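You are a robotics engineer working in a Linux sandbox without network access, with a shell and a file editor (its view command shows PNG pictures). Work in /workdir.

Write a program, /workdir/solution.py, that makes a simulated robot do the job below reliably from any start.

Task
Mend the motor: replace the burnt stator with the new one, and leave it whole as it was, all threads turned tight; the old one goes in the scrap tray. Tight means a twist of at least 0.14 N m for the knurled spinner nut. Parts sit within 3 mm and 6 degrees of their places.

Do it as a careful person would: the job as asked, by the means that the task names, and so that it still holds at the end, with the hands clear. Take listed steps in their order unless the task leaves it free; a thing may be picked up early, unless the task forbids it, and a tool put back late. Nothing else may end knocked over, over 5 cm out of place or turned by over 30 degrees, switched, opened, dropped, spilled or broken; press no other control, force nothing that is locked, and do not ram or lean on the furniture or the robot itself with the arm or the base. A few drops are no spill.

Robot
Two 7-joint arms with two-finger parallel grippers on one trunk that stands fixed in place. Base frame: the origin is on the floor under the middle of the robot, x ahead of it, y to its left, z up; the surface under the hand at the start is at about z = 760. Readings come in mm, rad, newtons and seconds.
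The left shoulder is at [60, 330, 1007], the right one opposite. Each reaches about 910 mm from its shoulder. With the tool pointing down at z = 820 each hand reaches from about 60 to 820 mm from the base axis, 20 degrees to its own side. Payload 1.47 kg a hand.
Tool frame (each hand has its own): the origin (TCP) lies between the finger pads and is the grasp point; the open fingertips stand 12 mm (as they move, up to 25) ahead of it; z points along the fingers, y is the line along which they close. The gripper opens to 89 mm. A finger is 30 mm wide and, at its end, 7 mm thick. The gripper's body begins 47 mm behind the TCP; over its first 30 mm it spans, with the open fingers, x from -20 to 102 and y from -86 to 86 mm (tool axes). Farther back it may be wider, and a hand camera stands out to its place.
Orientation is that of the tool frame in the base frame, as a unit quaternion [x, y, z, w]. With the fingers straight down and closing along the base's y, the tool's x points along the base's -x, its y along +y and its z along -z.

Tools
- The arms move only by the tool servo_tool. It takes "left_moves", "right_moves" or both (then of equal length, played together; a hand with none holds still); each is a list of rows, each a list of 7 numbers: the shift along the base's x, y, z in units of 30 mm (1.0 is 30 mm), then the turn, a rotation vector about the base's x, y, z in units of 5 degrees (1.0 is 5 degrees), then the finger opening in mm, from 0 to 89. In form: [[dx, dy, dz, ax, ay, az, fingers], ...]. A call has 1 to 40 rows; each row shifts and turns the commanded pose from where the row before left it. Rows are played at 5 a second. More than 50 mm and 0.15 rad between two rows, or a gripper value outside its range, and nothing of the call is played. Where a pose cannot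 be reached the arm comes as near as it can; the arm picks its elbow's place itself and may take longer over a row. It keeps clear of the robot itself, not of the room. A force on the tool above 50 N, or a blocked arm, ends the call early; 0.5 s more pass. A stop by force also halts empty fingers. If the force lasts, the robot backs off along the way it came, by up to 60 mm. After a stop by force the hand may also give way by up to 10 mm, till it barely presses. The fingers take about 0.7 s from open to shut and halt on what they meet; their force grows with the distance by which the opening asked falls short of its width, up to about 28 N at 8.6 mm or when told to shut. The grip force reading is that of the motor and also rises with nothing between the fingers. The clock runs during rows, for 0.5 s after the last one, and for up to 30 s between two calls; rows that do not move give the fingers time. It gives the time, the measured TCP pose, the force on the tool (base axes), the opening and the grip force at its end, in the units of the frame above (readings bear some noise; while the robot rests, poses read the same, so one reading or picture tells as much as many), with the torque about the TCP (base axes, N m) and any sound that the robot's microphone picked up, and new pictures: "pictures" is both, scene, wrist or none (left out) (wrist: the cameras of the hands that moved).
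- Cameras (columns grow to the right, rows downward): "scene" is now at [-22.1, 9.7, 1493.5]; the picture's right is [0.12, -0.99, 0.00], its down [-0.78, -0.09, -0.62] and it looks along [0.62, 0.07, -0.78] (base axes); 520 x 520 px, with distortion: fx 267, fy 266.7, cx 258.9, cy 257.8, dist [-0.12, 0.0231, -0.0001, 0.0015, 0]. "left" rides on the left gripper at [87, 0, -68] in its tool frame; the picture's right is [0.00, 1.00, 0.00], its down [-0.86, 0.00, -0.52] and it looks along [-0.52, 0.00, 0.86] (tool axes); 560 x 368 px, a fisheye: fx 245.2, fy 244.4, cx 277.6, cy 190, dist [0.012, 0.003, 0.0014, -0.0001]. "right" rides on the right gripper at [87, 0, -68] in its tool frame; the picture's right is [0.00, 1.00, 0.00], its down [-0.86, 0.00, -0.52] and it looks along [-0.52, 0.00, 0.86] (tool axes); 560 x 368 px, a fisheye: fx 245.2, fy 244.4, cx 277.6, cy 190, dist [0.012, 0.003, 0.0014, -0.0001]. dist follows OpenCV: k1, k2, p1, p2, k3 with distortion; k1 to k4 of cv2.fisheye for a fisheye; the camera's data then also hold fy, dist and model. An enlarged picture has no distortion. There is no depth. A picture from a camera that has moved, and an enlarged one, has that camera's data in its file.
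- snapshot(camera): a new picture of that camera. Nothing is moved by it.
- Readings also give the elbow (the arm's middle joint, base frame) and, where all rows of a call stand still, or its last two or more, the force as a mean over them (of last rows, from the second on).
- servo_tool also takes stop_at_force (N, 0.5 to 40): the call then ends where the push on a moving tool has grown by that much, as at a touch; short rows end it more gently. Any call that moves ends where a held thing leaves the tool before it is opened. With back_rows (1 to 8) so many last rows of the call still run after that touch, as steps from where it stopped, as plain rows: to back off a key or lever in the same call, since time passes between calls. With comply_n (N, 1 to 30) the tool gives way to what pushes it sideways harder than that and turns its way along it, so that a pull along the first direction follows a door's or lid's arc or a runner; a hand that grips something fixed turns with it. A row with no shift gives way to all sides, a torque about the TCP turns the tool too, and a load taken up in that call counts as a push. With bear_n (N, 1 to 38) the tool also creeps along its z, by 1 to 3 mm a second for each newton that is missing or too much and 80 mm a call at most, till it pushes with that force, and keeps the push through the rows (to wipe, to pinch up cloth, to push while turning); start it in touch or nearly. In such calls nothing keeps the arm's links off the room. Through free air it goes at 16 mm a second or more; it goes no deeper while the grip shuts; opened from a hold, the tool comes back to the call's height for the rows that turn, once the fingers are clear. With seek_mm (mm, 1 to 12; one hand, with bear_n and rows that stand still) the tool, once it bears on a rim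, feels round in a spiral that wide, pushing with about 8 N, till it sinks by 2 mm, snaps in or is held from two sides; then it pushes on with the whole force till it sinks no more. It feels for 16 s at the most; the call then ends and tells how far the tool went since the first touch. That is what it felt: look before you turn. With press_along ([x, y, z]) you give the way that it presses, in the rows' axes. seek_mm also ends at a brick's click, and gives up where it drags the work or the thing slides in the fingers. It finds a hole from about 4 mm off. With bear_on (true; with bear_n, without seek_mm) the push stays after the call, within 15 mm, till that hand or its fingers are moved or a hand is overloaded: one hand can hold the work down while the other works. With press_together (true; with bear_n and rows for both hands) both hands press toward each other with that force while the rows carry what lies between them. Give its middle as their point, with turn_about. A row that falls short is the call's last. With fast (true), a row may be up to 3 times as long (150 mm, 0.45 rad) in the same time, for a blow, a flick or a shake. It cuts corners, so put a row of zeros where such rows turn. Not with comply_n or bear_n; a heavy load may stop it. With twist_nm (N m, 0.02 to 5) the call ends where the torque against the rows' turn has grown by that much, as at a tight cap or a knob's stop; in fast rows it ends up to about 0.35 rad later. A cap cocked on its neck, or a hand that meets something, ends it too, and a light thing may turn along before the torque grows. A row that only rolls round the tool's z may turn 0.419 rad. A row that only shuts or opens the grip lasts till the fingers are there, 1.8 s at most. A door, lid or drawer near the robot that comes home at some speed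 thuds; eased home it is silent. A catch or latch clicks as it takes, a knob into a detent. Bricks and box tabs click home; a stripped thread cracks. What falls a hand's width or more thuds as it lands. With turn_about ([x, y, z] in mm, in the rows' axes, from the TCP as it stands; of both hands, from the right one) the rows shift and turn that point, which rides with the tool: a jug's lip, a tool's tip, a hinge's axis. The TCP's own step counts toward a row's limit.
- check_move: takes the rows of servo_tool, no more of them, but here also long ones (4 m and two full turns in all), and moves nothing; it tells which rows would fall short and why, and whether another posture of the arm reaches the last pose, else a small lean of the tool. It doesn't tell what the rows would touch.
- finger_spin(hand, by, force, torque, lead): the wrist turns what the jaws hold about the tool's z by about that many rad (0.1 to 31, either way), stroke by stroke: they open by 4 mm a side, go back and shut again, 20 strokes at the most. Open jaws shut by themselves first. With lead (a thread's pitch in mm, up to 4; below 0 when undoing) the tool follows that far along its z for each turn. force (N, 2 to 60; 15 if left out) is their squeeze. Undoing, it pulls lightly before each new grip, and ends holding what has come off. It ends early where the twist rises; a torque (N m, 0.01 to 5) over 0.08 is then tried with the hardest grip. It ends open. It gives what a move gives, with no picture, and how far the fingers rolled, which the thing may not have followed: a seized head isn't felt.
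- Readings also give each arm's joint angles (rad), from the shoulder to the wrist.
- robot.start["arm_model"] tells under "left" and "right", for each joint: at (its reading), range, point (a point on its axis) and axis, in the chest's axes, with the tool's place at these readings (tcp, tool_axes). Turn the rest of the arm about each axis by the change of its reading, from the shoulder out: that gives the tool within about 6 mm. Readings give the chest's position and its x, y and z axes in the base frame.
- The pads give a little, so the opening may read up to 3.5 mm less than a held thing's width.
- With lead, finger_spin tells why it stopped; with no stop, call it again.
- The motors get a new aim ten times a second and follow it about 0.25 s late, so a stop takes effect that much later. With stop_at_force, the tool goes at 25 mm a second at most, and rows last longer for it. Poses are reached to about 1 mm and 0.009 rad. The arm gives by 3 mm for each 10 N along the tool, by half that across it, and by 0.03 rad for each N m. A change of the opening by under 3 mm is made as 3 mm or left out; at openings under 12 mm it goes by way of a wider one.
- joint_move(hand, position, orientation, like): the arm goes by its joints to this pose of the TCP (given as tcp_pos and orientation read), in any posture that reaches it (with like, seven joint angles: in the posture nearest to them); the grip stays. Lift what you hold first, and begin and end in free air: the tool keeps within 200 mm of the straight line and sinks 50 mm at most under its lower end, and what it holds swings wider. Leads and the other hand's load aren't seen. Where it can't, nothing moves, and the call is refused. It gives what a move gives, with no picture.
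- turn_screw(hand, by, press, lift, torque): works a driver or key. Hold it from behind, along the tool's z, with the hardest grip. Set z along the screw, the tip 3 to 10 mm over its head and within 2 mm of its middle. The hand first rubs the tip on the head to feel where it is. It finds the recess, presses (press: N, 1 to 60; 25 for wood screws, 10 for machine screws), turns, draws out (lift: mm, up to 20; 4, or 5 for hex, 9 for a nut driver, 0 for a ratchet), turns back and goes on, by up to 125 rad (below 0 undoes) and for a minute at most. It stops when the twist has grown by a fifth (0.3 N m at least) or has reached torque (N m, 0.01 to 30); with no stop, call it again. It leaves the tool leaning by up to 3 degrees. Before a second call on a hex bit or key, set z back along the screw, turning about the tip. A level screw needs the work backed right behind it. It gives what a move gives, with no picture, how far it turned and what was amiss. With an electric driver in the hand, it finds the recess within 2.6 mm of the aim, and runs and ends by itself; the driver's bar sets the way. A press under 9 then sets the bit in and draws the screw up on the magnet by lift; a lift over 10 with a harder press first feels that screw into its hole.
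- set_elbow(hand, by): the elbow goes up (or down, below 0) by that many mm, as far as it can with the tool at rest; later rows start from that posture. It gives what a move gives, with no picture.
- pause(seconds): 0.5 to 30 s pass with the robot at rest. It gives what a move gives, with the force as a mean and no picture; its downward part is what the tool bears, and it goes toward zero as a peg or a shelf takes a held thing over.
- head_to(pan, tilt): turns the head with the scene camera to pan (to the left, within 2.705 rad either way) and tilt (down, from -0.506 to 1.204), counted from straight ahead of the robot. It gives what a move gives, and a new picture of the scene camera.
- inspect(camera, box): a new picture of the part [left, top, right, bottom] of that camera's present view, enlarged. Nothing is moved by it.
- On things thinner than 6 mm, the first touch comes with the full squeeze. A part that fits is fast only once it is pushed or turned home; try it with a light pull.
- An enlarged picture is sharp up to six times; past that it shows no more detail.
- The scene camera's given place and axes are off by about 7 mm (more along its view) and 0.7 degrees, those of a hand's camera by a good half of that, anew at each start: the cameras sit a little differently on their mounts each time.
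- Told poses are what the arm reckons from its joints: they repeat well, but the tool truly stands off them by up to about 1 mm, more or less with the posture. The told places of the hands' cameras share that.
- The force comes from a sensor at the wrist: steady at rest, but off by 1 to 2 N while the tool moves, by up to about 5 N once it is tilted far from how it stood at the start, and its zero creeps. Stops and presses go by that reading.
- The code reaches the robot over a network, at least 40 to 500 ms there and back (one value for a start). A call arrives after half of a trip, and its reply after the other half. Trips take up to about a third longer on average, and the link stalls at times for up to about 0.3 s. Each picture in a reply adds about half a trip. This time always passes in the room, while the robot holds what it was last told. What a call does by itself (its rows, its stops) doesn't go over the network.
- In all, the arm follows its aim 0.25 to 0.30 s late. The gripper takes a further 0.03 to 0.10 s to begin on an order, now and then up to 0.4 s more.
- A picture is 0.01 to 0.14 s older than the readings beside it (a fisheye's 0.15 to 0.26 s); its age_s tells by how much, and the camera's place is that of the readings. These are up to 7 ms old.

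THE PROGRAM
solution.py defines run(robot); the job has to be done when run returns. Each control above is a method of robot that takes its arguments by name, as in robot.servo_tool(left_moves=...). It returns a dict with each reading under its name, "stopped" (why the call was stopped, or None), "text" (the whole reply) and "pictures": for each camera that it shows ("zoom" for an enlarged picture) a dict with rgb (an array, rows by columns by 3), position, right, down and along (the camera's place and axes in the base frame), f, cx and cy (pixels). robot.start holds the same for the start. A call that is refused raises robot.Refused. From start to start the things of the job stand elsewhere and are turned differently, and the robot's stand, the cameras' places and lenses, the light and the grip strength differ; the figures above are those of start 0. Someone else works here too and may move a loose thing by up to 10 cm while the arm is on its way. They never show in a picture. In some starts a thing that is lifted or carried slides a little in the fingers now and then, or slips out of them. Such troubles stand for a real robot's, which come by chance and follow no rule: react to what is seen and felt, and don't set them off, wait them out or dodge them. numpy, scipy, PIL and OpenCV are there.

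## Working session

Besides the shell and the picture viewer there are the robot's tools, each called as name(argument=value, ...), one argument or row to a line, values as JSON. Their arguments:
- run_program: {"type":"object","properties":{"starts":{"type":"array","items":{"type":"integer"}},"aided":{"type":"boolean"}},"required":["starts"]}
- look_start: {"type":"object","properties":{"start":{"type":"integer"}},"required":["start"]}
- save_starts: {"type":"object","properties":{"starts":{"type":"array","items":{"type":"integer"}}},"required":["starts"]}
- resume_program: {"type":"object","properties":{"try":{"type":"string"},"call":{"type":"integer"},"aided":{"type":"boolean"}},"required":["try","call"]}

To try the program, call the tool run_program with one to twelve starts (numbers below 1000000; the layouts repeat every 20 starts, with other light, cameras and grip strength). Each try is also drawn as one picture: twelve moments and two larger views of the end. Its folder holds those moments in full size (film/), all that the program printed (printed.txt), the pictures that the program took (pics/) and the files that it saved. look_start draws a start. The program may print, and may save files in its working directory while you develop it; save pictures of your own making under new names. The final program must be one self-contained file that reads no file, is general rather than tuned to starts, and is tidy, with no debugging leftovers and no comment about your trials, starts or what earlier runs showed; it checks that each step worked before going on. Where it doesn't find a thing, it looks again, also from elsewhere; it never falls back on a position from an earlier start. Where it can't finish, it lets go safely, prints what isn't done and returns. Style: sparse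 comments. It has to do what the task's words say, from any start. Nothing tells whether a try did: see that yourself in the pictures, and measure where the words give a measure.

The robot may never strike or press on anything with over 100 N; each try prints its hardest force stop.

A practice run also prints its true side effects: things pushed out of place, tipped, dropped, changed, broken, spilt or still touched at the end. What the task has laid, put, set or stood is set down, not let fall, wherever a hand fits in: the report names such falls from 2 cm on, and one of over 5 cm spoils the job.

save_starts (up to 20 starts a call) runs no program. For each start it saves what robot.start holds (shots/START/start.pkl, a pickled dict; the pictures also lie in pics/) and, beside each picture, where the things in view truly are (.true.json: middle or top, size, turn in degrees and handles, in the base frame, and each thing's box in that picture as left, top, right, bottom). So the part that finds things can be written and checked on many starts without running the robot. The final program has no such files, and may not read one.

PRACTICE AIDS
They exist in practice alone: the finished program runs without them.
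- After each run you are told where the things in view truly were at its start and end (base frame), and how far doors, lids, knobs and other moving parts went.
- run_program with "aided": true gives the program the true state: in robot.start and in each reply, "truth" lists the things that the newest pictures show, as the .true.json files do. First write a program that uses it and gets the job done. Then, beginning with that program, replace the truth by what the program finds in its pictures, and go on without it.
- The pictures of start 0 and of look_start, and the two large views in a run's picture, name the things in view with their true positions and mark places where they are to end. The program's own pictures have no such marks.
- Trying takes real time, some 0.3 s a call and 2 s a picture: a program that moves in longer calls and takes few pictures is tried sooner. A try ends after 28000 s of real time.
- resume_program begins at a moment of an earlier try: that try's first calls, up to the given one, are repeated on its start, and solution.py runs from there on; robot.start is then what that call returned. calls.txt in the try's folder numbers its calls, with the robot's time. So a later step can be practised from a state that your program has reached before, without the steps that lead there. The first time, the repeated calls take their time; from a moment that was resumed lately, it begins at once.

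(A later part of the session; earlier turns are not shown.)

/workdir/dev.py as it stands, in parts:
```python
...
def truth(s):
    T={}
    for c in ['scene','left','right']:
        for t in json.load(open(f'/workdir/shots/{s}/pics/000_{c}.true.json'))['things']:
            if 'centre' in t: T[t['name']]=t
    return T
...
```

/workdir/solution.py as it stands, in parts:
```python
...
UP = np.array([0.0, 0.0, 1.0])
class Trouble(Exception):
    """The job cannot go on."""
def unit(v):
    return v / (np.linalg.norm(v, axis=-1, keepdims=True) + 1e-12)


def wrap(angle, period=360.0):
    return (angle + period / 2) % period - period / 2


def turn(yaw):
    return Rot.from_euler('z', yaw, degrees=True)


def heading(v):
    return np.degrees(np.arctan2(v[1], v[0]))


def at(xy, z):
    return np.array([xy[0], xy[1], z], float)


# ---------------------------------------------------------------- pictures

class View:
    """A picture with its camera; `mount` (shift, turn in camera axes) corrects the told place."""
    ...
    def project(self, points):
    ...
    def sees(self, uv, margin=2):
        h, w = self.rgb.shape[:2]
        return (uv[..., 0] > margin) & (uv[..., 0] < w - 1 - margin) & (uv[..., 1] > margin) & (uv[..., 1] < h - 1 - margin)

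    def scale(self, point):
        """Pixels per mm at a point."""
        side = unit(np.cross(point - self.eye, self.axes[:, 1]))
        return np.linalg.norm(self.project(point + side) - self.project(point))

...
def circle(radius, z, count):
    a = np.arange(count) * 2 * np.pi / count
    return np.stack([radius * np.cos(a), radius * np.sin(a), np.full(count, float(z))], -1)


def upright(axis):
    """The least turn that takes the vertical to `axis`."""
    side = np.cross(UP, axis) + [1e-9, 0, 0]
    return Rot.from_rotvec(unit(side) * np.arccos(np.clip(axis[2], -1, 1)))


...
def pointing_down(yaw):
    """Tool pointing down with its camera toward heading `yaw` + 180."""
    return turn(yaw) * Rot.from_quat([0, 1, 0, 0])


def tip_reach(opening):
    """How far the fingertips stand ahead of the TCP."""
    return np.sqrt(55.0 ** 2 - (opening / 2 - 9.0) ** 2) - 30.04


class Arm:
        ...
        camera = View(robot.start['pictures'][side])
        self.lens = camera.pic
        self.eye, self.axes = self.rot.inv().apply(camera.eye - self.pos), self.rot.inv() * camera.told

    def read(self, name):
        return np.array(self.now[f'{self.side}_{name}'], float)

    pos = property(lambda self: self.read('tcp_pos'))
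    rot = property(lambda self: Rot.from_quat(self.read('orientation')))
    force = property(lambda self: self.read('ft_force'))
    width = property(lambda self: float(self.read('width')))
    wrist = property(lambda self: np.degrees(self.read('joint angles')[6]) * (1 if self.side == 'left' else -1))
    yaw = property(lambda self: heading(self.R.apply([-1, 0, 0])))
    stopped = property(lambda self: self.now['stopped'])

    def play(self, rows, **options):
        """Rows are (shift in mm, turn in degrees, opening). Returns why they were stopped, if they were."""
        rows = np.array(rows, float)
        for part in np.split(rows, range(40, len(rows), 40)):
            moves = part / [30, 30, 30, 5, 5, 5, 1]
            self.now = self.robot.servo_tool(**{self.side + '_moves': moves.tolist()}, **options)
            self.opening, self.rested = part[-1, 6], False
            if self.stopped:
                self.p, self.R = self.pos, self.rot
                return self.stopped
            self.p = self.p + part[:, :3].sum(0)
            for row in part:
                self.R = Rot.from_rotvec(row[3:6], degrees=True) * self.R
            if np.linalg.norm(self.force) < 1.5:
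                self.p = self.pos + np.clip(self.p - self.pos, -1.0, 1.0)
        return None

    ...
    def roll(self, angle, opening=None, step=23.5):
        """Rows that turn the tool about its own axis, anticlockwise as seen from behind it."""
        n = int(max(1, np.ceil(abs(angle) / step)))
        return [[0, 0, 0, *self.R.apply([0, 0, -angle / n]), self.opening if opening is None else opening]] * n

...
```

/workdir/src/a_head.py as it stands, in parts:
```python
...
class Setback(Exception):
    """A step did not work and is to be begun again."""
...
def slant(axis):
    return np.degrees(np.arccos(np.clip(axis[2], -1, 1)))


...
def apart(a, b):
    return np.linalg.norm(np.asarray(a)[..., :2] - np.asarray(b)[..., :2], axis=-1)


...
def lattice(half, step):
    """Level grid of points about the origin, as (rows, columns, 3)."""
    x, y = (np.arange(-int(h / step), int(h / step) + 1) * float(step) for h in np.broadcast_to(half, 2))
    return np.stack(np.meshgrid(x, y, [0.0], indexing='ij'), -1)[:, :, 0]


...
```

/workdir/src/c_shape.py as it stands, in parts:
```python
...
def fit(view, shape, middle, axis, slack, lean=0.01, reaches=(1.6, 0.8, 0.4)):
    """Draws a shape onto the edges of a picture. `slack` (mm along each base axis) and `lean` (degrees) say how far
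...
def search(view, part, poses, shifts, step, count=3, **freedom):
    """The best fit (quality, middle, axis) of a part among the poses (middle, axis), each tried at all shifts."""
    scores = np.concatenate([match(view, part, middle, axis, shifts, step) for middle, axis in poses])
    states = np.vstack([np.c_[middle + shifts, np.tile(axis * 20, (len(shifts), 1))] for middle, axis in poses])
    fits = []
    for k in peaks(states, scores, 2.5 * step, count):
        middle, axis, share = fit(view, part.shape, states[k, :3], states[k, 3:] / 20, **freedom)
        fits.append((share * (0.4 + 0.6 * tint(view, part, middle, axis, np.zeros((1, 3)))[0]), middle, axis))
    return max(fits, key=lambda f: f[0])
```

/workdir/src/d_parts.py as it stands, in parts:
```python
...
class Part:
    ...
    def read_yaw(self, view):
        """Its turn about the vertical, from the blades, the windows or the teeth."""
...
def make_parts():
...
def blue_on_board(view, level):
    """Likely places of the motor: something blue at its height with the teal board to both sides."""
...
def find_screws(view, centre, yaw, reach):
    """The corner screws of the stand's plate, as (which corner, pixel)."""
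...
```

```bash
cd /workdir; cat > src/e_arm.py <<'E'


# ---------------------------------------------------------------- arms

WIND = 162


def pointing_down(yaw):
    """Tool pointing down with its camera toward heading `yaw` + 180."""
    return turn(yaw) * Rot.from_quat([0, 1, 0, 0])


def tip_reach(opening):
    """How far the fingertips stand ahead of the TCP."""
    return np.sqrt(55.0 ** 2 - (opening / 2 - 9.0) ** 2) - 30.04


def hand_blocks(opening):
    """The hand as blocks (x from, x to, |y| from, |y| to, foremost z) in the tool frame."""
    half, tip = opening / 2, tip_reach(opening)
    return np.array([(-15, 15, half - 4, half + 8, tip + 1), (-15, 15, half, half + 15, tip - 13),
                     (-20, 20, half, half + 30, -4), (-31, 31, -99, half + 50, -38),
                     (0, 110, -99, 22, -42), (-57, 0, -99, 22, -70)])


class Arm:
    """One arm with its commanded pose (p, R), its camera and what it holds."""

    def __init__(self, robot, side):
        self.robot, self.side, self.now = robot, side, robot.start
        self.sign = 1 if side == 'left' else -1
        self.shoulder = np.array([60.0, 330.0 * self.sign, 1007.0])
        self.p, self.R, self.opening = self.pos, self.rot, min(self.width, 89.0)
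        self.mount, self.calibrated, self.rested, self.parked = np.zeros(6), False, True, False
        self.held, self.offset, self.held_axis, self.twist = None, np.zeros(3), -UP, 0.0
        camera = View(robot.start['pictures'][side])
        self.lens = camera.pic
        self.eye, self.axes = self.rot.inv().apply(camera.eye - self.pos), self.rot.inv() * camera.told

    def read(self, name):
        return np.array(self.now[f'{self.side}_{name}'], float)

    pos = property(lambda self: self.read('tcp_pos'))
    rot = property(lambda self: Rot.from_quat(self.read('orientation')))
    force = property(lambda self: self.read('ft_force'))
    torque = property(lambda self: self.read('moment')[2])
    width = property(lambda self: float(self.read('width')))
    wrist = property(lambda self: np.degrees(self.read('joint angles')[6]) * self.sign)
    yaw = property(lambda self: heading(self.R.apply([-1, 0, 0])))

    def play(self, rows, **options):
        """Rows are (shift in mm, turn in degrees, opening). Returns why they were stopped, if they were."""
        rows = np.array(rows, float)
        for batch in np.split(rows, range(40, len(rows), 40)):
            moves = batch / [30, 30, 30, 5, 5, 5, 1]
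            self.now = self.robot.servo_tool(**{self.side + '_moves': moves.tolist()}, **options)
            self.opening, self.rested, self.parked = batch[-1, 6], False, False
            stopped = self.now['stopped']
            if stopped:
                self.p, self.R = self.pos, self.rot
                if self.held and 'asked' not in stopped:
                    self.rest()
            else:
                self.p = self.p + batch[:, :3].sum(0)
                for row in batch:
                    self.R = Rot.from_rotvec(row[3:6], degrees=True) * self.R
                if np.linalg.norm(self.force) < 2 and np.linalg.norm(self.p - self.pos) > 2:
                    self.p = self.pos
            if self.held and self.width < 2 * self.held.radius - 6:
                part = self.drop()
                part.placed = False
                raise Setback(f'the {part.name} slipped out of the fingers')
            if stopped:
                return stopped
        return None

    def drop(self):
        """Notes where the held part leaves the hand."""
        part, self.held = self.held, None
        part.middle, part.axis, part.yaw = self.pos + self.rot.apply(self.offset), UP, self.yaw + self.twist
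        part.placed = True
        return part

    def leg(self, shift=(0, 0, 0), spin=(0, 0, 0), opening=None, step=45.0):
        shift, spin = np.array(shift, float), np.array(spin, float)
        n = int(max(1, np.ceil(np.linalg.norm(shift) / step), np.ceil(np.linalg.norm(spin) / 8.4)))
        return [[*shift / n, *spin / n, self.opening if opening is None else opening]] * n

    def roll(self, angle, opening=None):
        """Rows that turn the tool about its own axis, anticlockwise as seen from behind it."""
        n = int(max(1, np.ceil(abs(angle) / 23.5)))
        return [[0, 0, 0, *self.R.apply([0, 0, -angle / n]), self.opening if opening is None else opening]] * n

    def spin_to(self, rot):
        return (rot * self.R.inv()).as_rotvec(degrees=True)

    def go(self, point, rot=None, opening=None, step=45.0, **options):
        return self.play(self.leg(point - self.p, self.spin_to(rot or self.R), opening, step), **options)

    def grip(self, opening):
        self.play(self.leg(opening=opening))

    def rest(self):
        self.now, self.rested = self.robot.pause(seconds=0.5), True

    def span(self, z):
        """How far from its shoulder the hand can be at that height while it points down."""
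        return np.sqrt(649.0 ** 2 - (z + 247 - self.shoulder[2]) ** 2) + 61

    def reaches(self, points, z):
        return apart(points, self.shoulder) <= self.span(z)

    def nearest(self, point):
        share = min(1.0, self.span(point[2]) / apart(point, self.shoulder))
        return at(self.shoulder + (point - self.shoulder) * share, point[2])

    def swing(self, point):
        return wrap(heading(point - self.shoulder) - heading(self.p - self.shoulder))

    def wrist_at(self, point, yaw):
        return wrap(self.wrist + yaw - self.yaw - self.swing(point))

    def travel(self, point, yaw, safe, opening=None):
        """To a point, pointing down: by way of the safe height, and rolling the way that the wrist allows."""
        level = pointing_down(self.yaw)
        spin = self.wrist_at(point, yaw) - self.wrist + self.swing(point)
        if apart(point, self.p) < 12 and abs(spin) < 12:
            self.go(point, pointing_down(yaw), opening)
        else:
            if self.p[2] < safe - 3 or slant(self.R.apply(-UP)) > 1:
                self.go(at(self.p, max(safe, self.p[2])), level)
            rolled = spin - self.swing(point) if abs(spin) > 40 else 0.0
            rows = self.roll(rolled) if rolled else []
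            over = at(point, max(safe, point[2]))
            rows += self.leg(over - self.p, UP * (spin - rolled), opening, 36.0 if self.held else 45.0)
            if over[2] > point[2]:
                rows += self.leg(opening=opening) + self.leg(point - over, opening=opening)
            self.play(rows)
        for _ in range(2):
            askew = np.degrees((pointing_down(yaw) * self.rot.inv()).magnitude())
            if np.linalg.norm(self.pos - point) < 3 and askew < 1.5:
                return
            self.p, self.R = self.pos, self.rot
            self.go(point, pointing_down(yaw), step=5, stop_at_force=8)
        raise Setback(f'the {self.side} hand did not get to its place')

    def lower(self, target, rot, beyond=0.0, near=1.0, force=3.5):
        """Feels its way down along the tool. Returns how far short of `target` it came to rest."""
        down = rot.apply(UP)
        gap = (target - self.p) @ down
        for _ in range(4):
            slow = target - down * min(6.0, gap)
            rows = self.leg(slow - self.p, self.spin_to(rot), step=5) + self.leg(target + down * beyond - slow, step=2)
            stopped = self.play(rows, stop_at_force=force)
            before, gap = gap, (target - self.pos) @ down
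            if not stopped or gap < near or before - gap < 1:
                break
        return gap

    def wiggle(self, radius):
        """Presses lightly and circles, so that a held part finds its way onto the shaft."""
        path = np.vstack([np.zeros(3), circle(radius, -1.8, 8), [radius, 0, -1.8], [0, 0, -1.8]])
        twists = np.diff([0, 0, 3, 0, -3, 0, 3, 0, -3, 0, 0])
        self.play([[*shift, 0, 0, twist, self.opening] for shift, twist in zip(np.diff(path, axis=0), twists)])

    def look(self, point, radius):
        """An enlarged picture of what lies within `radius` of a point."""
        if not self.rested:
            self.rest()
        right, down, along = (self.rot * self.axes).as_matrix().T
        place = dict(position=self.pos + self.rot.apply(self.eye), right=right, down=down, along=along)
        whole = View({**self.lens, **place}, self.mount)
        size = np.array(whole.rgb.shape[1::-1]) - 1
        half = np.clip(radius * whole.scale(point), 45, 140)
        middle = np.clip(whole.project(point), half, size - half)
        box = [int(round(v)) for v in (*(middle - half), *(middle + half))]
        return View(self.robot.inspect(camera=self.side, box=box)['pictures']['zoom'], self.mount)
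E
cat > src/f_bench.py <<'E'


# ---------------------------------------------------------------- knowing the bench

WORK_YAW = 270


class Bench:
    """Finds the stand, the tray and the parts, and keeps track of them."""

    def __init__(self, robot):
        self.robot, self.left, self.right = robot, Arm(robot, 'left'), Arm(robot, 'right')
        self.parts = self.nut, self.washer, self.propeller, self.bell, self.burnt, self.new = make_parts()
        self.level, self.centre, self.yaw = 760.0 - TABLE, None, 0.0
        self.tray, self.tray_yaw, self.blocked = None, 0.0, []

    def place(self, x=0.0, y=0.0, height=0.0):
        return at(self.centre, self.level) + turn(self.yaw).apply([x, y, height])

    def local(self, points):
        return turn(-self.yaw).apply(points - self.place())

    def move(self, arm, point, yaw, opening=None):
        arm.travel(point, yaw, self.level + TRAVEL, opening)

    def park(self, arm):
        if not arm.parked:
            point = np.array([330.0, 450.0 * arm.sign, self.level + 310])
            self.move(arm, point, arm.yaw + arm.swing(point) + np.clip(arm.wrist, -130, 130) - arm.wrist)
            arm.parked = True

    def use(self, arm):
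        """Clears the other arm away and makes sure that this arm's camera is calibrated."""
        self.park(self.right if arm is self.left else self.left)
        if not arm.calibrated:
            shots = self.view_screws(arm, ((90, 225), (130, 165), (180, 200), (110, 190)), 2)
            if not shots:
                raise Trouble(f'the {arm.side} camera could not be calibrated')
        return arm

    def arm_for(self, point, wish):
        other = self.right if wish is self.left else self.left
        z = self.level + TRAVEL
        return other if other.reaches(point, z) and not wish.reaches(point, z) else wish

    def sightings_of_motor(self):
        for camera in ('left', 'scene', 'right'):
            yield from blue_on_board(View(self.robot.start['pictures'][camera]), self.level)[:1]
        self.park(self.left)
        for pan in (0.15, 0.6, -0.4):
            yield from blue_on_board(View(self.robot.head_to(pan=pan, tilt=0.85)['pictures']['scene']), self.level)

    def find_stand(self):
        """Finds the stand, and with its screws and a touch of the nut calibrates the left camera."""
        arm = self.left
        self.park(self.right)
        for self.centre in self.sightings_of_motor():
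            self.yaw, arm.mount = 0.0, np.zeros(6)
            shots = self.view_screws(arm, ((90, 230), (180, 170), (WORK_YAW, TRAVEL), (225, 200), (135, 180)), 3)
            if shots:
                break
        else:
            raise Trouble('the thrust stand was not found')
        self.level = self.feel_nut() - NUT_TOP
        self.adjust(arm, shots)
        for part in self.parts[:5]:
            part.mounted, part.middle = True, self.place(height=part.seat + part.height / 2)
        self.propeller.read_yaw(shots[-1][0])
        self.propeller.home_yaw = self.propeller.yaw

    def view_screws(self, arm, poses, needed):
        shots = []
        for k, (yaw, height) in enumerate(poses):
            self.move(arm, arm.nearest(self.place(height=height)), yaw, 80)
            view = arm.look(self.place(height=SCREW_TOP), 90 if shots else 110)
            screws = find_screws(view, self.place(height=SCREW_TOP), self.yaw, 35)
            if len(screws) >= 3 and self.adjust(arm, shots + [(view, screws)]):
                shots.append((view, screws))
            if len(shots) == needed:
                arm.calibrated = True
                return shots
            if k == 1 and not shots and arm is self.left:
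                break
        return None

    def adjust(self, arm, shots):
        """Fits the camera's mount, and for the left arm also the stand's place, to the screws that were seen."""
        start = np.array([0, 0, 0, 0, 0, 0, *self.centre[:2], self.yaw])
        spread = np.array([5, 5, 5, 0.006, 0.006, 0.006] + [100 if arm is self.left else 0.05] * 3)

        def misses(x):
            screws = at(x[6:8], self.level + SCREW_TOP) + turn(x[8]).apply(CORNERS * [*SCREWS, 0])
            rows = []
            for view, seen in shots:
                view.place(x[:6])
                rows += [(view.project(screws[k]) - uv) / view.scale(screws[k]) for k, uv in seen]
            return np.append(rows, 0.15 * (x - start) / spread)

        result = least_squares(misses, start, loss='soft_l1', f_scale=0.3, x_scale=np.minimum(spread, 5))
        if abs(misses(result.x)[:-9]).max() > 0.8:
            return False
        arm.mount = result.x[:6]
        if arm is self.left:
            self.centre, self.yaw = result.x[6:8], result.x[8]
        return True

    def feel_nut(self):
        """The height of the nut's top, felt with shut fingers."""
        arm, top = self.left, self.place(height=NUT_TOP + tip_reach(0))
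        self.move(arm, top + 16 * UP, WORK_YAW)
        arm.grip(0)
        gap = arm.lower(top + 4 * UP, pointing_down(WORK_YAW), beyond=16, near=6, force=3)
        if not -15 < gap < 10:
            raise Trouble('the spinner nut is not where it belongs')
        height = arm.pos[2] - tip_reach(0)
        arm.go(top + 16 * UP, pointing_down(WORK_YAW))
        return height

    def floor(self, point):
        """The height of what a thing at that point would rest on."""
        local = abs(self.local(at(point, 0))[:2])
        if self.tray is not None and self.in_tray(point):
            return TRAY_FLOOR
        return PLATE_TOP if (local < PLATE).all() else 0 if (local < BOARD).all() else TABLE

    def in_tray(self, point, margin=0.0):
        return (abs(turn(-self.tray_yaw).apply(point - self.tray)[:2]) + margin < TRAY).all()

    def obstacles(self, but):
        """Points on the tops of the things that stand on the board."""
        stand = np.vstack([lattice(PLATE, 8).reshape(-1, 3) + PLATE_TOP * UP, circle(25, 52, 16),
                           circle(10, 25, 8) + [0, -50, 0], circle(4, SHAFT_TIP + 2, 8)])
        points = [turn(self.yaw).apply(stand) + self.place()] + self.blocked
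        if self.tray is not None:
            tray = lattice(1, 1 / 8).reshape(-1, 3)
            tray[:, 2] = np.where(abs(tray).max(1) > 0.9, TRAY_RIM + 2, TRAY_FLOOR)
            points.append(turn(self.tray_yaw).apply(tray * [*TRAY, 1]) + self.tray)
        for part in self.parts:
            if part is not but and (part.placed or part.mounted):
                points.append(part.footprint(part.yaw) + part.middle + part.height / 2 * UP)
        return np.vstack(points)

    def best_yaw(self, arm, part, middle, axis, opening, yaws=None):
        """The way to face a part that leaves the hand most room and keeps it off what stands behind the board."""
        tcp = middle + axis * (tip_reach(2 * part.radius) + part.hold - part.height / 2)
        points, blocks, scores = self.obstacles(part) - tcp, hand_blocks(opening), []
        yaws = np.arange(0, 360, 10.0) if yaws is None else yaws
        outline = [(x, y * s, 0) for b in blocks for x in b[:2] for y, s in ((b[3], 1), (b[3], -1))]
        for yaw in yaws:
            rot = upright(axis) * pointing_down(yaw)
            x, y, z = rot.inv().apply(points).T[:, :, None]
            dx = np.maximum(blocks[:, 0] - x, x - blocks[:, 1])
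            dy = np.maximum(blocks[:, 2] - abs(y), abs(y) - blocks[:, 3])
            room = np.where(z < blocks[:, 4], np.maximum(dx, dy), 99).min()
            overhang = self.local(tcp + rot.apply(outline))[:, 0].max() - BOARD[0] - 12
            strain = abs(arm.wrist_at(tcp, yaw)) - 145
            scores.append(min(room, 10) - 0.15 * max(overhang, 0) - 2 * max(strain, 0)
                          - 0.012 * abs(wrap(yaw - WORK_YAW)) - 0.003 * abs(wrap(yaw - arm.yaw)))
        return yaws[int(np.argmax(scores))]

    def free_spot(self, part, wish, arms):
        """A clear place on the board, near `wish`, that these arms reach."""
        footprint = part.footprint(self.yaw + 90)
        half = np.array(BOARD) - abs(part.footprint(90)).max(0)[:2] - 6
        spots = turn(self.yaw).apply(lattice(half, 5).reshape(-1, 3)) + self.place()
        for arm in arms:
            spots = spots[arm.reaches(spots, self.level + TRAVEL + 20)]
        if not len(spots):
            raise Trouble(f'there is no place for the {part.name}')
        room = cKDTree(self.obstacles(part)[:, :2]).query((spots[:, None] + footprint)[..., :2])[0].min(1)
        behind = np.maximum(self.local(spots)[:, 0] - 35, 0)
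        return spots[np.argmax(np.minimum(room, 28) - 0.06 * apart(spots, wish) - 0.2 * behind)]

    def viewpoints(self, first, arms):
        """Pictures from above: of the given place, then of the whole board, from two sides each."""
        along = sorted((self.place(0, y) for y in (-250, -85, 85, 250)), key=lambda p: apart(p, first))
        for place, yaw in [(first, 270), (first, 90)] + [(p, yaw) for yaw in (270, 90) for p in along]:
            arm = self.arm_for(place, arms[0]) if len(arms) > 1 else arms[0]
            point = arm.nearest(at(place, self.level + TRAVEL + 15))
            if abs(arm.wrist_at(point, yaw)) > 150:
                yaw += 40 if yaw == 90 else -40
            self.move(self.use(arm), point, yaw, None if arm.held else 89)
            yield at(place, self.level), arm.look(at(place, self.level), 150)

    def find_tray(self, arms):
        first = self.place(0, -190) if self.tray is None else self.tray
        for place, view in self.viewpoints(first, arms):
            found = find_tray(view, place, self.level)
            if found:
                self.tray, self.tray_yaw = found
                return view
        raise Trouble('the scrap tray was not found')

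    def spot(self, part, view, place):
        """Where a part seems to be in a picture from far above, or None."""
        tiles = lattice(150, 50).reshape(-1, 3) + at(place, self.level)
        tiles = tiles[view.sees(view.project(tiles), -30) & (abs(self.local(tiles)[:, :2]) < np.add(BOARD, 55)).all(1)]
        poses = [(at(tile, self.level + self.floor(tile) + part.height / 2), UP) for tile in tiles]
        taken = [p.middle for p in self.parts if p is not part and (p.placed or p.mounted)]
        if poses:
            fits = search(view, part, poses, lattice(25, 1.6).reshape(-1, 3), 1.6, 6, slack=(3, 3, 1), reaches=(2.5, 1.5))
            for quality, middle, _ in fits:
                if quality > 0.22 and all(apart(middle, p) > 12 for p in taken):
                    return middle
        return None

    def candidates(self, part, wish):
        if part.placed:
            yield part.middle
        first = self.place(0, -130) if part.middle is None else part.middle
        for place, view in self.viewpoints(first, (wish, self.left, self.right)):
            middle = self.spot(part, view, place)
            if middle is not None:
                yield middle

    def examine(self, arm, part):
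        """Measures a loose part from close above. False if it is not there."""
        view = arm.look(part.middle, 62 if part is self.propeller else part.radius + 24)
        shifts = lattice(18, 1.2).reshape(-1, 3)
        quality, middle, axis = search(view, part, [(part.middle, part.axis)], shifts, 1.2, slack=3, lean=4)[0]
        if quality < 0.55 or slant(axis) > 3:
            leans = [unit(UP + d) for d in np.vstack([circle(0.2, 0, 6), circle(0.42, 0, 10)])]
            poses = [(part.middle + z * UP, lean) for lean in leans for z in (-5, 4)]
            leaning = search(view, part, poses, lattice(18, 1.5).reshape(-1, 3), 1.5, 5, slack=4, lean=8,
                             reaches=(2.5, 1.6, 1.2, 0.8, 0.4))[0]
            if leaning[0] > quality + 0.03:
                quality, middle, axis = leaning
        if quality < 0.4:
            return False
        floors = {self.floor(middle + d) for d in circle(0.5 * part.radius, 0, 4)}
        z = min((self.level + f + part.height / 2 for f in floors), key=lambda z: abs(z - middle[2]))
        if slant(axis) < 6 and abs(z - middle[2]) < 5:
            start = view.eye + (middle - view.eye) * (z - view.eye[2]) / (middle[2] - view.eye[2])
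            middle, axis, _ = fit(view, part.shape, start, UP, (3, 3, 0.01))
        part.middle, part.axis, part.placed = middle, axis, True
        part.read_yaw(view)
        return True

    def on_shaft(self, part):
        """Looks at the motor and notes where the shaft is. Returns how far above its seat the part sits, or None."""
        arm, seated = self.left, part.seat + part.height / 2
        self.move(self.use(arm), self.place(height=TRAVEL), WORK_YAW, 2 * part.radius + 16)
        view = arm.look(self.place(height=max(seated + 8, 78)), 62 if part is self.propeller else 40)
        if part is not self.nut:
            tip = self.place(height=SHAFT_TIP - SHAFT.height / 2)
            quality, tip, _ = search(view, SHAFT, [(tip, UP)], lattice(3, 0.5).reshape(-1, 3), 0.5, slack=(2, 2, 0.01))[0]
            if quality > 0.4:
                self.centre = tip[:2]
        heights = np.arange(0, SHAFT_TIP - part.seat + 1, 0.8)[:, None] * UP
        quality, middle, _ = search(view, part, [(self.place(height=seated), UP)], heights, 1.0, slack=(0.1, 0.1, 2))[0]
        part.mounted = quality > 0.33 and apart(middle, self.centre) < 2
        if not part.mounted:
            return None
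        lift = middle[2] - self.level - seated
        part.middle, part.axis, part.placed = self.place(height=seated + (lift if lift > 1.3 else 0)), UP, False
        part.read_yaw(view)
        if part.home_yaw is None and part is not self.new:
            part.home_yaw = part.yaw
        return lift

    def locate(self, part, wish):
        """Brings a hand over a part, facing it as it will grip it. Returns that arm."""
        if not part.placed and part.middle is not None and apart(part.middle, self.centre) < 15:
            if self.on_shaft(part) is not None:
                return self.left
        opening = 2 * part.radius + 16
        for part.middle in self.candidates(part, wish):
            if not part.placed:
                part.axis = UP
            arm, faced = None, None
            for _ in range(4):
                last, arm = arm, self.arm_for(part.middle, wish)
                yaws = part.yaw + np.array([0, 180]) if part is self.propeller and (part.placed or last) else None
                yaw = self.best_yaw(arm, part, part.middle, part.axis, opening, yaws)
                if arm is last and abs(wrap(yaw - faced)) < 11 and apart(arm.p, part.middle) < 10:
                    arm.facing = yaw
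                    return arm
                height = part.middle[2] + tip_reach(opening) + (48 if part.placed else 70)
                near_stand = apart(part.middle, self.centre) < 125 and not part.placed
                hover = arm.nearest(at(part.middle, self.level + TRAVEL if near_stand else height))
                self.move(self.use(arm), hover, yaw, opening)
                faced = yaw
                if not self.examine(arm, part):
                    break
            part.placed = False
        raise Trouble(f'the {part.name} was not found')
E
cat > src/g_job.py <<'E'


# ---------------------------------------------------------------- the job

class Job(Bench):
    def take(self, part, arm):
        """Gets a part into this arm's hand, by way of the other hand if need be."""
        while arm.held is not part:
            hand = self.left if self.left.held is part else self.right if self.right.held is part else None
            if hand is None:
                self.grasp(self.locate(part, arm), part)
            else:
                self.put(hand, self.free_spot(part, self.place(-60, -130), (self.left, self.right)))

    def grasp(self, arm, part):
        rot = upright(part.axis) * pointing_down(WORK_YAW if part.mounted else arm.facing)
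        if part.mounted and part is self.propeller:
            rot = pointing_down(WORK_YAW + wrap(part.yaw - WORK_YAW, 180))
        tcp = part.middle + part.axis * (tip_reach(2 * part.radius) + part.hold - part.height / 2)
        above = tcp + part.axis * (part.height - part.hold + 12)
        arm.go(above, rot)
        if arm.lower(tcp, rot, near=3) < 0.4 * part.height:
            arm.grip(0)
        if abs(arm.width - 2 * part.radius) > 2.5:
            arm.grip(2 * part.radius + 16)
            arm.go(above, rot, step=15)
            part.placed = False
            raise Setback(f'the {part.name} was missed')
        self.hold(arm, part)
        if part.mounted:
            self.draw_off(part)
        else:
            arm.go(arm.p + 20 * UP, step=10)

    def hold(self, arm, part):
        arm.held, arm.twist, part.placed = part, part.yaw - arm.yaw, False
        arm.offset = arm.rot.inv().apply(part.middle - arm.pos) * [1, 0, 1]
        arm.held_axis = arm.rot.inv().apply(part.axis)

    def draw_off(self, part):
        arm, part.mounted = self.left, False
        clear = self.level + SHAFT_TIP + 12 + part.height / 2 + arm.offset[2]
        for _ in range(6):
            if not arm.go(at(arm.p, clear), step=5, stop_at_force=6):
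                return
            arm.play(arm.leg(0.15 * arm.force * [1, 1, 0]))
        raise Trouble(f'the {part.name} is stuck on the shaft')

    def put(self, arm, spot, margin=12):
        """Sets the held part down with its foot at `spot`."""
        part, middle = arm.held, spot + arm.held.height / 2 * UP
        yaws = self.yaw + np.array([90, 270]) - arm.twist if part is self.propeller else None
        yaw = self.best_yaw(arm, part, middle, UP, 2 * part.radius + margin, yaws)
        tcp = middle - pointing_down(yaw).apply(arm.offset)
        self.move(arm, tcp + 34 * UP, yaw)
        if arm.lower(tcp, pointing_down(yaw), beyond=12, near=2) > 9:
            self.blocked.append(circle(30, 25, 12) + spot)
            arm.go(tcp + 40 * UP)
            raise Setback(f'something lies where the {part.name} was to go')
        arm.drop().middle[2] = middle[2]
        arm.play(arm.leg(opening=2 * part.radius + margin) * 2 + arm.leg(36 * UP, opening=2 * part.radius + margin, step=18))

    def set_aside(self, part):
        wishes = {self.nut: (-55, 150), self.washer: (-55, 205), self.propeller: (35, 210), self.bell: (-50, 275)}
        self.take(part, self.left)
        self.put(self.left, self.free_spot(part, self.place(*wishes.get(part, (-50, 275))), (self.left,)))

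    def scrap(self, part):
        if not (self.left.held or self.right.held):
            view = self.find_tray((self.left,))
            if self.new.middle is None:
                self.new.middle = self.spot(self.new, view, self.place(0, -130))
                self.new.placed = self.new.middle is not None
        arm = self.arm_for(self.tray, self.left)
        self.take(part, arm)
        self.find_tray((arm,))
        spot = arm.nearest(self.tray + TRAVEL * UP)
        if apart(spot, self.tray) > 8:
            raise Setback('the scrap tray has been moved')
        self.put(arm, at(spot, self.level + TRAY_FLOOR), margin=8)
        self.find_tray((arm,))
        arm.go(arm.p - 60 * UP)
        if not (self.examine(arm, part) and self.in_tray(part.middle, 15)):
            raise Setback('the burnt stator is not in the tray')

    def present(self, part):
        """Brings a part over the shaft and sees how it sits in the fingers. Returns the orientation that rights it."""
        arm = self.left
        for regrips in range(3):
            self.take(part, arm)
            yaw = WORK_YAW + (wrap(part.home_yaw - arm.twist - WORK_YAW, part.period) if part.period else 0)
            self.move(self.use(arm), self.place(height=TRAVEL), yaw)
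            if self.regard(arm) or regrips == 2:
                break
            self.set_aside(part)
        return upright(pointing_down(yaw).apply(arm.held_axis)).inv() * pointing_down(yaw)

    def regard(self, arm):
        """Measures the held part. False if it has slid so far that it had better be gripped anew."""
        part = arm.held
        middle, axis = arm.pos + arm.rot.apply(arm.offset), arm.rot.apply(arm.held_axis)
        view = arm.look(middle, part.radius + 18)
        shifts = arm.rot.apply([(x, 0, z) for x in np.arange(-12, 12.1, 0.6) for z in (-5, 0, 5)])
        free = search(view, part, [(middle, axis)], shifts, 1.0, slack=4, lean=5, reaches=(2.5, 1.6, 0.8, 0.4))[0]
        firm = search(view, part, [(middle, axis)], np.zeros((1, 3)), 1.0, slack=(2, 2, 0.05), lean=0.1)[0]
        quality, found, axis = firm if apart(firm[1], middle) < 1.2 and firm[0] > 0.85 * free[0] else free
        if quality < 0.3:
            return False
        arm.offset, arm.held_axis = arm.rot.inv().apply(found - arm.pos), arm.rot.inv().apply(axis)
        return np.linalg.norm(found - middle) < 3.5 and slant(-arm.held_axis) < 3.5

    def thread(self, part, rot, foot, near):
        """Feeds the held part down the shaft till its foot is at that height. Returns what is left of the way."""
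        arm = self.left
        target = self.place(height=foot + part.height / 2) - rot.apply(arm.offset)
        arm.go(target + (SHAFT_TIP + 7 - foot) * UP, rot, step=20)
        last, tries = np.inf, 0
        for _ in range(12):
            arm.lower(target, rot, beyond=1.5, near=99, force=4)
            gap = arm.pos[2] - target[2]
            tries, last = (tries + 1 if last - gap < 1 else 0), gap
            if gap < near or tries == 5:
                break
            arm.go(at(target, arm.p[2]), rot)
            arm.wiggle(0.9 + 0.55 * tries)
            if arm.pos[2] - target[2] < gap - 1:
                target[:2] += 0.12 * arm.force[:2]
        return gap

    def mount(self, part):
        arm = self.left
        self.new.home_yaw = self.burnt.home_yaw
        gap = self.thread(part, self.present(part), part.seat, 0.9)
        if part.seat + gap > SHAFT_TIP - 6:
            arm.go(arm.p + 15 * UP, step=8)
            self.set_aside(part)
            raise Setback(f'the {part.name} did not go onto the shaft')
        arm.drop().placed = False
        opening = 2 * part.radius + 14
        arm.play(arm.leg(opening=opening) * 2 + arm.leg(UP * (self.level + TRAVEL - arm.p[2]), opening=opening, step=20))
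        lift = self.on_shaft(part)
        if lift is None or lift > 1.3:
            raise Setback(f'the {part.name} is not on its seat')
        if part.period and abs(wrap(part.yaw - part.home_yaw, part.period)) > 4.5:
            raise Setback(f'the {part.name} is turned')

    def regrip_nut(self, wrist, foot):
        """Opens, winds the wrist to that angle and grips the nut again. Returns the resting force and torque."""
        arm, opening = self.left, 36
        tcp = self.place(height=foot + self.nut.hold + tip_reach(24))
        if arm.opening < opening:
            arm.grip(opening)
        rows = arm.leg(at(tcp, arm.p[2]) - arm.p, arm.spin_to(pointing_down(arm.yaw)))
        arm.play(rows + [[0, 0, 0, 0, 0, row[5], opening] for row in arm.roll(wrist - arm.wrist)])
        arm.go(tcp, step=5, stop_at_force=6)
        resting = arm.force[2], arm.torque
        arm.grip(0)
        if abs(arm.width - 23.5) > 2.5:
            arm.grip(opening)
            raise Setback('the spinner nut was missed')
        return resting

    def unscrew(self, nut):
        arm, foot = self.left, nut.seat
        self.move(arm, self.place(height=TRAVEL), WORK_YAW, 36)
        for _ in range(16):
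            resting, _ = self.regrip_nut(-WIND, foot)
            arm.play(arm.leg(2 * UP) + arm.roll(WIND - arm.wrist))
            foot = min(foot + 0.85, SHAFT_TIP - 4)
            if arm.force[2] > resting - 2:
                arm.play(arm.leg(1.5 * UP))
                if arm.force[2] > resting - 2 and not arm.go(arm.p + 8 * UP, step=2, stop_at_force=4):
                    nut.middle = arm.pos - (tip_reach(24) + nut.hold - nut.height / 2) * UP
                    nut.mounted = False
                    return self.hold(arm, nut)
        raise Trouble('the spinner nut does not come off')

    def start_thread(self, nut):
        """Sets the nut on the shaft and gives it a first turn, which a light pull must show to have caught."""
        arm = self.left
        rot = self.present(nut)
        arm.play(arm.roll(WIND - arm.wrist))
        rot = turn(arm.yaw - heading(rot.apply([-1, 0, 0]))) * rot
        resting = arm.force[2]
        for _ in range(2):
            if self.thread(nut, rot, SHAFT_TIP - 4, 1.8) > 3:
                break
            arm.play(arm.leg(-1.6 * UP))
            about = arm.R.apply(arm.offset * [1, 1, 0]).tolist()
            arm.play(arm.leg(-0.5 * UP, -UP * (WIND + arm.wrist)), turn_about=about, twist_nm=0.12)
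            arm.p, arm.R = arm.pos, arm.rot
            for _ in range(4):
                arm.play(arm.leg(1.0 * UP))
                if arm.force[2] < resting - 2.5:
                    arm.drop().placed, nut.mounted = False, True
                    return
            arm.go(arm.p + 8 * UP, step=2, stop_at_force=4)
            arm.play(arm.roll(WIND - arm.wrist))
        arm.go(arm.p + 12 * UP, step=4, stop_at_force=6)
        self.set_aside(nut)
        raise Setback('the spinner nut did not catch its thread')

    def tighten(self, resting):
        """Turns on in small steps. Returns the highest torque felt."""
        arm, most = self.left, 0.0
        for step in range(12):
            if most > 0.25 or arm.wrist < -168 or (step > 3 and most < 0.07):
                break
            arm.play(arm.roll(-3))
            most = max(most, arm.torque - resting)
        return most

    def screw_on(self, nut):
        arm = self.left
        if not nut.mounted:
            self.start_thread(nut)
        foot, most = SHAFT_TIP - 5, 0.0
        for _ in range(14):
            _, resting = self.regrip_nut(WIND, foot)
            foot = max(foot - 0.85, nut.seat)
            if arm.play(arm.leg(-1.2 * UP) + arm.roll(-WIND - arm.wrist), twist_nm=0.12):
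                most = self.tighten(resting)
                if most > 0.19:
                    break
        arm.play(arm.leg(opening=36) * 2 + arm.leg(UP * (self.level + TRAVEL - arm.p[2]), opening=36, step=20))
        if most <= 0.19:
            raise Trouble('the spinner nut did not come tight')
        if abs(self.feel_nut() - self.level - NUT_TOP) > 1.5:
            raise Trouble('the spinner nut is tight but not home')

    def steps(self):
        off, on = (self.nut, self.washer, self.propeller, self.bell), (self.new, self.bell, self.propeller, self.washer)
        return ([('find the stand', self.find_stand), ('undo the nut', lambda: self.unscrew(self.nut))]
                + [(f'take off the {p.name}', lambda p=p: self.set_aside(p)) for p in off]
                + [('scrap the burnt stator', lambda: self.scrap(self.burnt))]
                + [(f'fit the {p.name}', lambda p=p: self.mount(p)) for p in on]
                + [('screw the nut tight', lambda: self.screw_on(self.nut))])

    def persist(self, step):
        for _ in range(10):
            try:
                return step()
            except Setback as setback:
                print('Again:', setback)
        raise Trouble('too many setbacks')

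    def stand_back(self):
        for arm in (self.left, self.right):
            try:
                if arm.held:
                    self.put(arm, self.free_spot(arm.held, arm.p, (arm,)))
            except (Setback, Trouble, self.robot.Refused):
                print(f'The {arm.side} hand could not set its part down')
            try:
                if not arm.held and arm.opening < 30:
                    arm.grip(40)
                self.park(arm)
            except (Setback, self.robot.Refused):
                print(f'The {arm.side} hand could not stand back')


def run(robot):
    job = Job(robot)
    steps = job.steps()
    try:
        while steps:
            job.persist(steps[0][1])
            steps.pop(0)
    except (Trouble, robot.Refused) as trouble:
        print(f'Stopped: {trouble}. Not done: {", ".join(name for name, _ in steps)}')
    job.stand_back()
    if not steps:
        print('The motor is mended')
E
python - <<'E'
s=open('/workdir/src/c_shape.py').read()
s=s.replace('"""The best fit (quality, middle, axis) of a part among the poses (middle, axis), each tried at all shifts."""','"""Fits (quality, middle, axis) of a part, best first, from the poses (middle, axis), each tried at all shifts."""').replace("return max(fits, key=lambda f: f[0])","return sorted(fits, key=lambda f: -f[0])")
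open('/workdir/src/c_shape.py','w').write(s)
s=open('/workdir/src/e_arm.py').read()
s=s.replace("self.held, self.offset, self.held_axis, self.twist = None, np.zeros(3), -UP, 0.0","self.held, self.offset, self.held_axis, self.twist, self.facing = None, np.zeros(3), -UP, 0.0, 0.0")
s=s.replace("self.spin_to(rot or self.R)","self.spin_to(self.R if rot is None else rot)")
open('/workdir/src/e_arm.py','w').write(s)
E
cat > dbg.py <<'E'


import functools, sys, traceback
np.set_printoptions(suppress=True, precision=1, linewidth=200)
class G: t=0; n=0; truth={}; job=None; depth=0; fresh=[]
NAMES={'spinner nut':'knurled spinner nut','drive washer':'red drive washer','propeller':'long carbon propeller','bell':'motor bell','burnt stator':'burnt stator','new stator':'new stator'}
LOG=open('log.txt','w')
def log(*a): print('%6.1f #%d'%(G.t,G.n),' '*G.depth,*a,file=LOG,flush=True)
class Spy:
    def __init__(s,r): s.r=r; s.start=r.start; s.Refused=r.Refused
    def __getattr__(s,n):
        f=getattr(s.r,n)
        def g(**k):
            o=f(**k);G.n+=1;G.t=o.get('t',G.t)
            if o.get('pictures') and o.get('truth'): G.truth={t['name']:t for t in o['truth'] if 'centre' in t}
            if o.get('stopped') and 'asked' not in o['stopped']: log('!! STOP',o['stopped'][:170])
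            if o.get('sound') or 'hear' in o.get('text','') or 'sound' in o.get('text',''): log('!! SOUND',[l for l in o['text'].split('\n') if 'sound' in l or 'hear' in l])
            return o
        return g
def short(v):
    if isinstance(v,Part): return v.name.split()[-1] if 'stator' not in v.name else v.name.split()[0]
    if isinstance(v,Arm): return v.side[0].upper()
    if isinstance(v,(float,np.floating)): return '%.2f'%v
    if isinstance(v,np.ndarray): return str(np.round(v,1))
    if isinstance(v,(tuple,list)) and len(v)<4: return '('+','.join(short(x) for x in v)+')'
    if isinstance(v,(int,bool,str,np.bool_)) or v is None: return str(v)[:20]
    return '_'
def tr(part):
    t=G.truth.get(NAMES.get(part.name)); return t and (t['centre'],t['yaw'],t.get('tilt'))
def watch(cls,name,after=None,enter=False):
    f=getattr(cls,name)
    @functools.wraps(f)
    def g(s,*a,**k):
        if enter: log('>',name,*[short(x) for x in a])
        G.depth+=1
        try: o=f(s,*a,**k)
        finally: G.depth-=1
        if after: log(name,*[short(x) for x in a if isinstance(x,(Part,Arm))],'->',short(o),*after(s,*a))
        return o
    setattr(cls,name,g)
_search=search
def search(view,part,poses,*a,**k):
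    o=_search(view,part,poses,*a,**k);q,m,ax=o[0]
    log('  search',short(part),len(poses),'q %.2f'%q,m,'d',(m-poses[0][0]) if len(poses)==1 else '','tilt %.1f'%slant(ax));return o
for n in ('set_aside','scrap','mount','unscrew','screw_on','start_thread','put'): watch(Job,n,enter=True)
watch(Bench,'adjust',lambda s,a,sh:(len(sh),[len(x[1]) for x in sh],a.mount[:3],np.degrees(a.mount[3:])*10,np.round(s.centre,2),'%.2f'%s.yaw))
watch(Bench,'feel_nut',lambda s:())
watch(Bench,'find_tray',lambda s,a:(s.tray,s.tray_yaw,G.truth.get('scrap tray',{}).get('centre')))
watch(Bench,'examine',lambda s,a,p:(p.middle,'yaw %.1f'%p.yaw,'tilt %.1f'%slant(p.axis),'T',tr(p)))
watch(Bench,'on_shaft',lambda s,p:(np.round(s.centre,2),'yaw %.1f'%p.yaw,'T',tr(p)))
watch(Bench,'spot',lambda s,p,*a:('T',tr(p)))
watch(Job,'grasp',lambda s,a,p:('w',a.width,'yaw %.0f'%a.yaw,'off',a.offset))
watch(Job,'regard',lambda s,a:(a.offset,'tilt %.1f'%slant(-a.held_axis),'w',a.width,'pos',a.pos,'T',tr(a.held)))
watch(Job,'regrip_nut',lambda s,*a:(s.left.pos,s.left.force,s.left.width))
watch(Job,'thread',lambda s,*a:(s.left.pos,s.left.force))
watch(Job,'tighten',lambda s,*a:())
watch(Arm,'lower',lambda s,*a:(s.pos,s.force))
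watch(Arm,'wiggle',lambda s,r:(r,s.pos,s.force))
_print=print
def persist(self,step):
    for _ in range(10):
        try: return step()
        except Setback as e: log('!! AGAIN',e);_print('%.0f'%G.t,'Again:',e)
    raise Trouble('too many setbacks')
Job.persist=persist
_run=run
def run(robot):
    try: _run(Spy(robot))
    except Exception: log(traceback.format_exc());raise
E
cat src/*.py dbg.py > solution.py; python -c "import ast;ast.parse(open('solution.py').read())"; wc -l src/*
```

```text
   79 src/a_head.py
   82 src/b_view.py
  106 src/c_shape.py
  107 src/d_parts.py
  177 src/e_arm.py
  286 src/f_bench.py
  273 src/g_job.py
 1110 total
```

```bash
cd /workdir; python - <<'E'
def sub(f,a,b):
    s=open(f).read();assert a in s,a;open(f,'w').write(s.replace(a,b))
sub('src/g_job.py','''            about = arm.R.apply(arm.offset * [1, 1, 0]).tolist()
            arm.play(arm.leg(-0.5 * UP, -UP * (WIND + arm.wrist)), turn_about=about, twist_nm=0.12)
            arm.p, arm.R = arm.pos, arm.rot
''','''            arm.play(arm.orbit(-WIND - arm.wrist, -0.5), twist_nm=0.12)
''')
sub('src/e_arm.py','''    def spin_to(self, rot):''','''    def orbit(self, angle, rise):
        """Rows that turn the held part about its own upright axis."""
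        n = int(np.ceil(abs(angle) / 8.4))
        path = -turn(np.linspace(0, angle, n + 1)[:, None]).apply(self.R.apply(self.offset))
        return [[x, y, rise / n, 0, 0, angle / n, self.opening] for x, y, _ in np.diff(path, axis=0)]

    def spin_to(self, rot):''')
sub('src/f_bench.py','''        gap = arm.lower(top + 4 * UP, pointing_down(WORK_YAW), beyond=16, near=6, force=3)
        if not -15 < gap < 10:
            raise Trouble('the spinner nut is not where it belongs')
        height = arm.pos[2] - tip_reach(0)
        arm.go(top + 16 * UP, pointing_down(WORK_YAW))
        return height
''','''        resting = arm.force[2]
        for _ in range(4):
            if not arm.go(top - 12 * UP, step=2, stop_at_force=3):
                break
            arm.play(arm.leg(-1.5 * UP))
            if arm.force[2] > resting + 1.5:
                height = arm.pos[2] - tip_reach(0)
                arm.go(top + 16 * UP, pointing_down(WORK_YAW))
                return height
        raise Trouble('the spinner nut is not where it belongs')
''')
E
cat src/*.py dbg.py > solution.py; python -c "
exec(open('dev.py').read())
print(turn(np.linspace(0,90,3)[:,None]).apply([1,0,0]))"
```

```text
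[[1.   0.   0.  ]
 [0.71 0.71 0.  ]
 [0.   1.   0.  ]]
```

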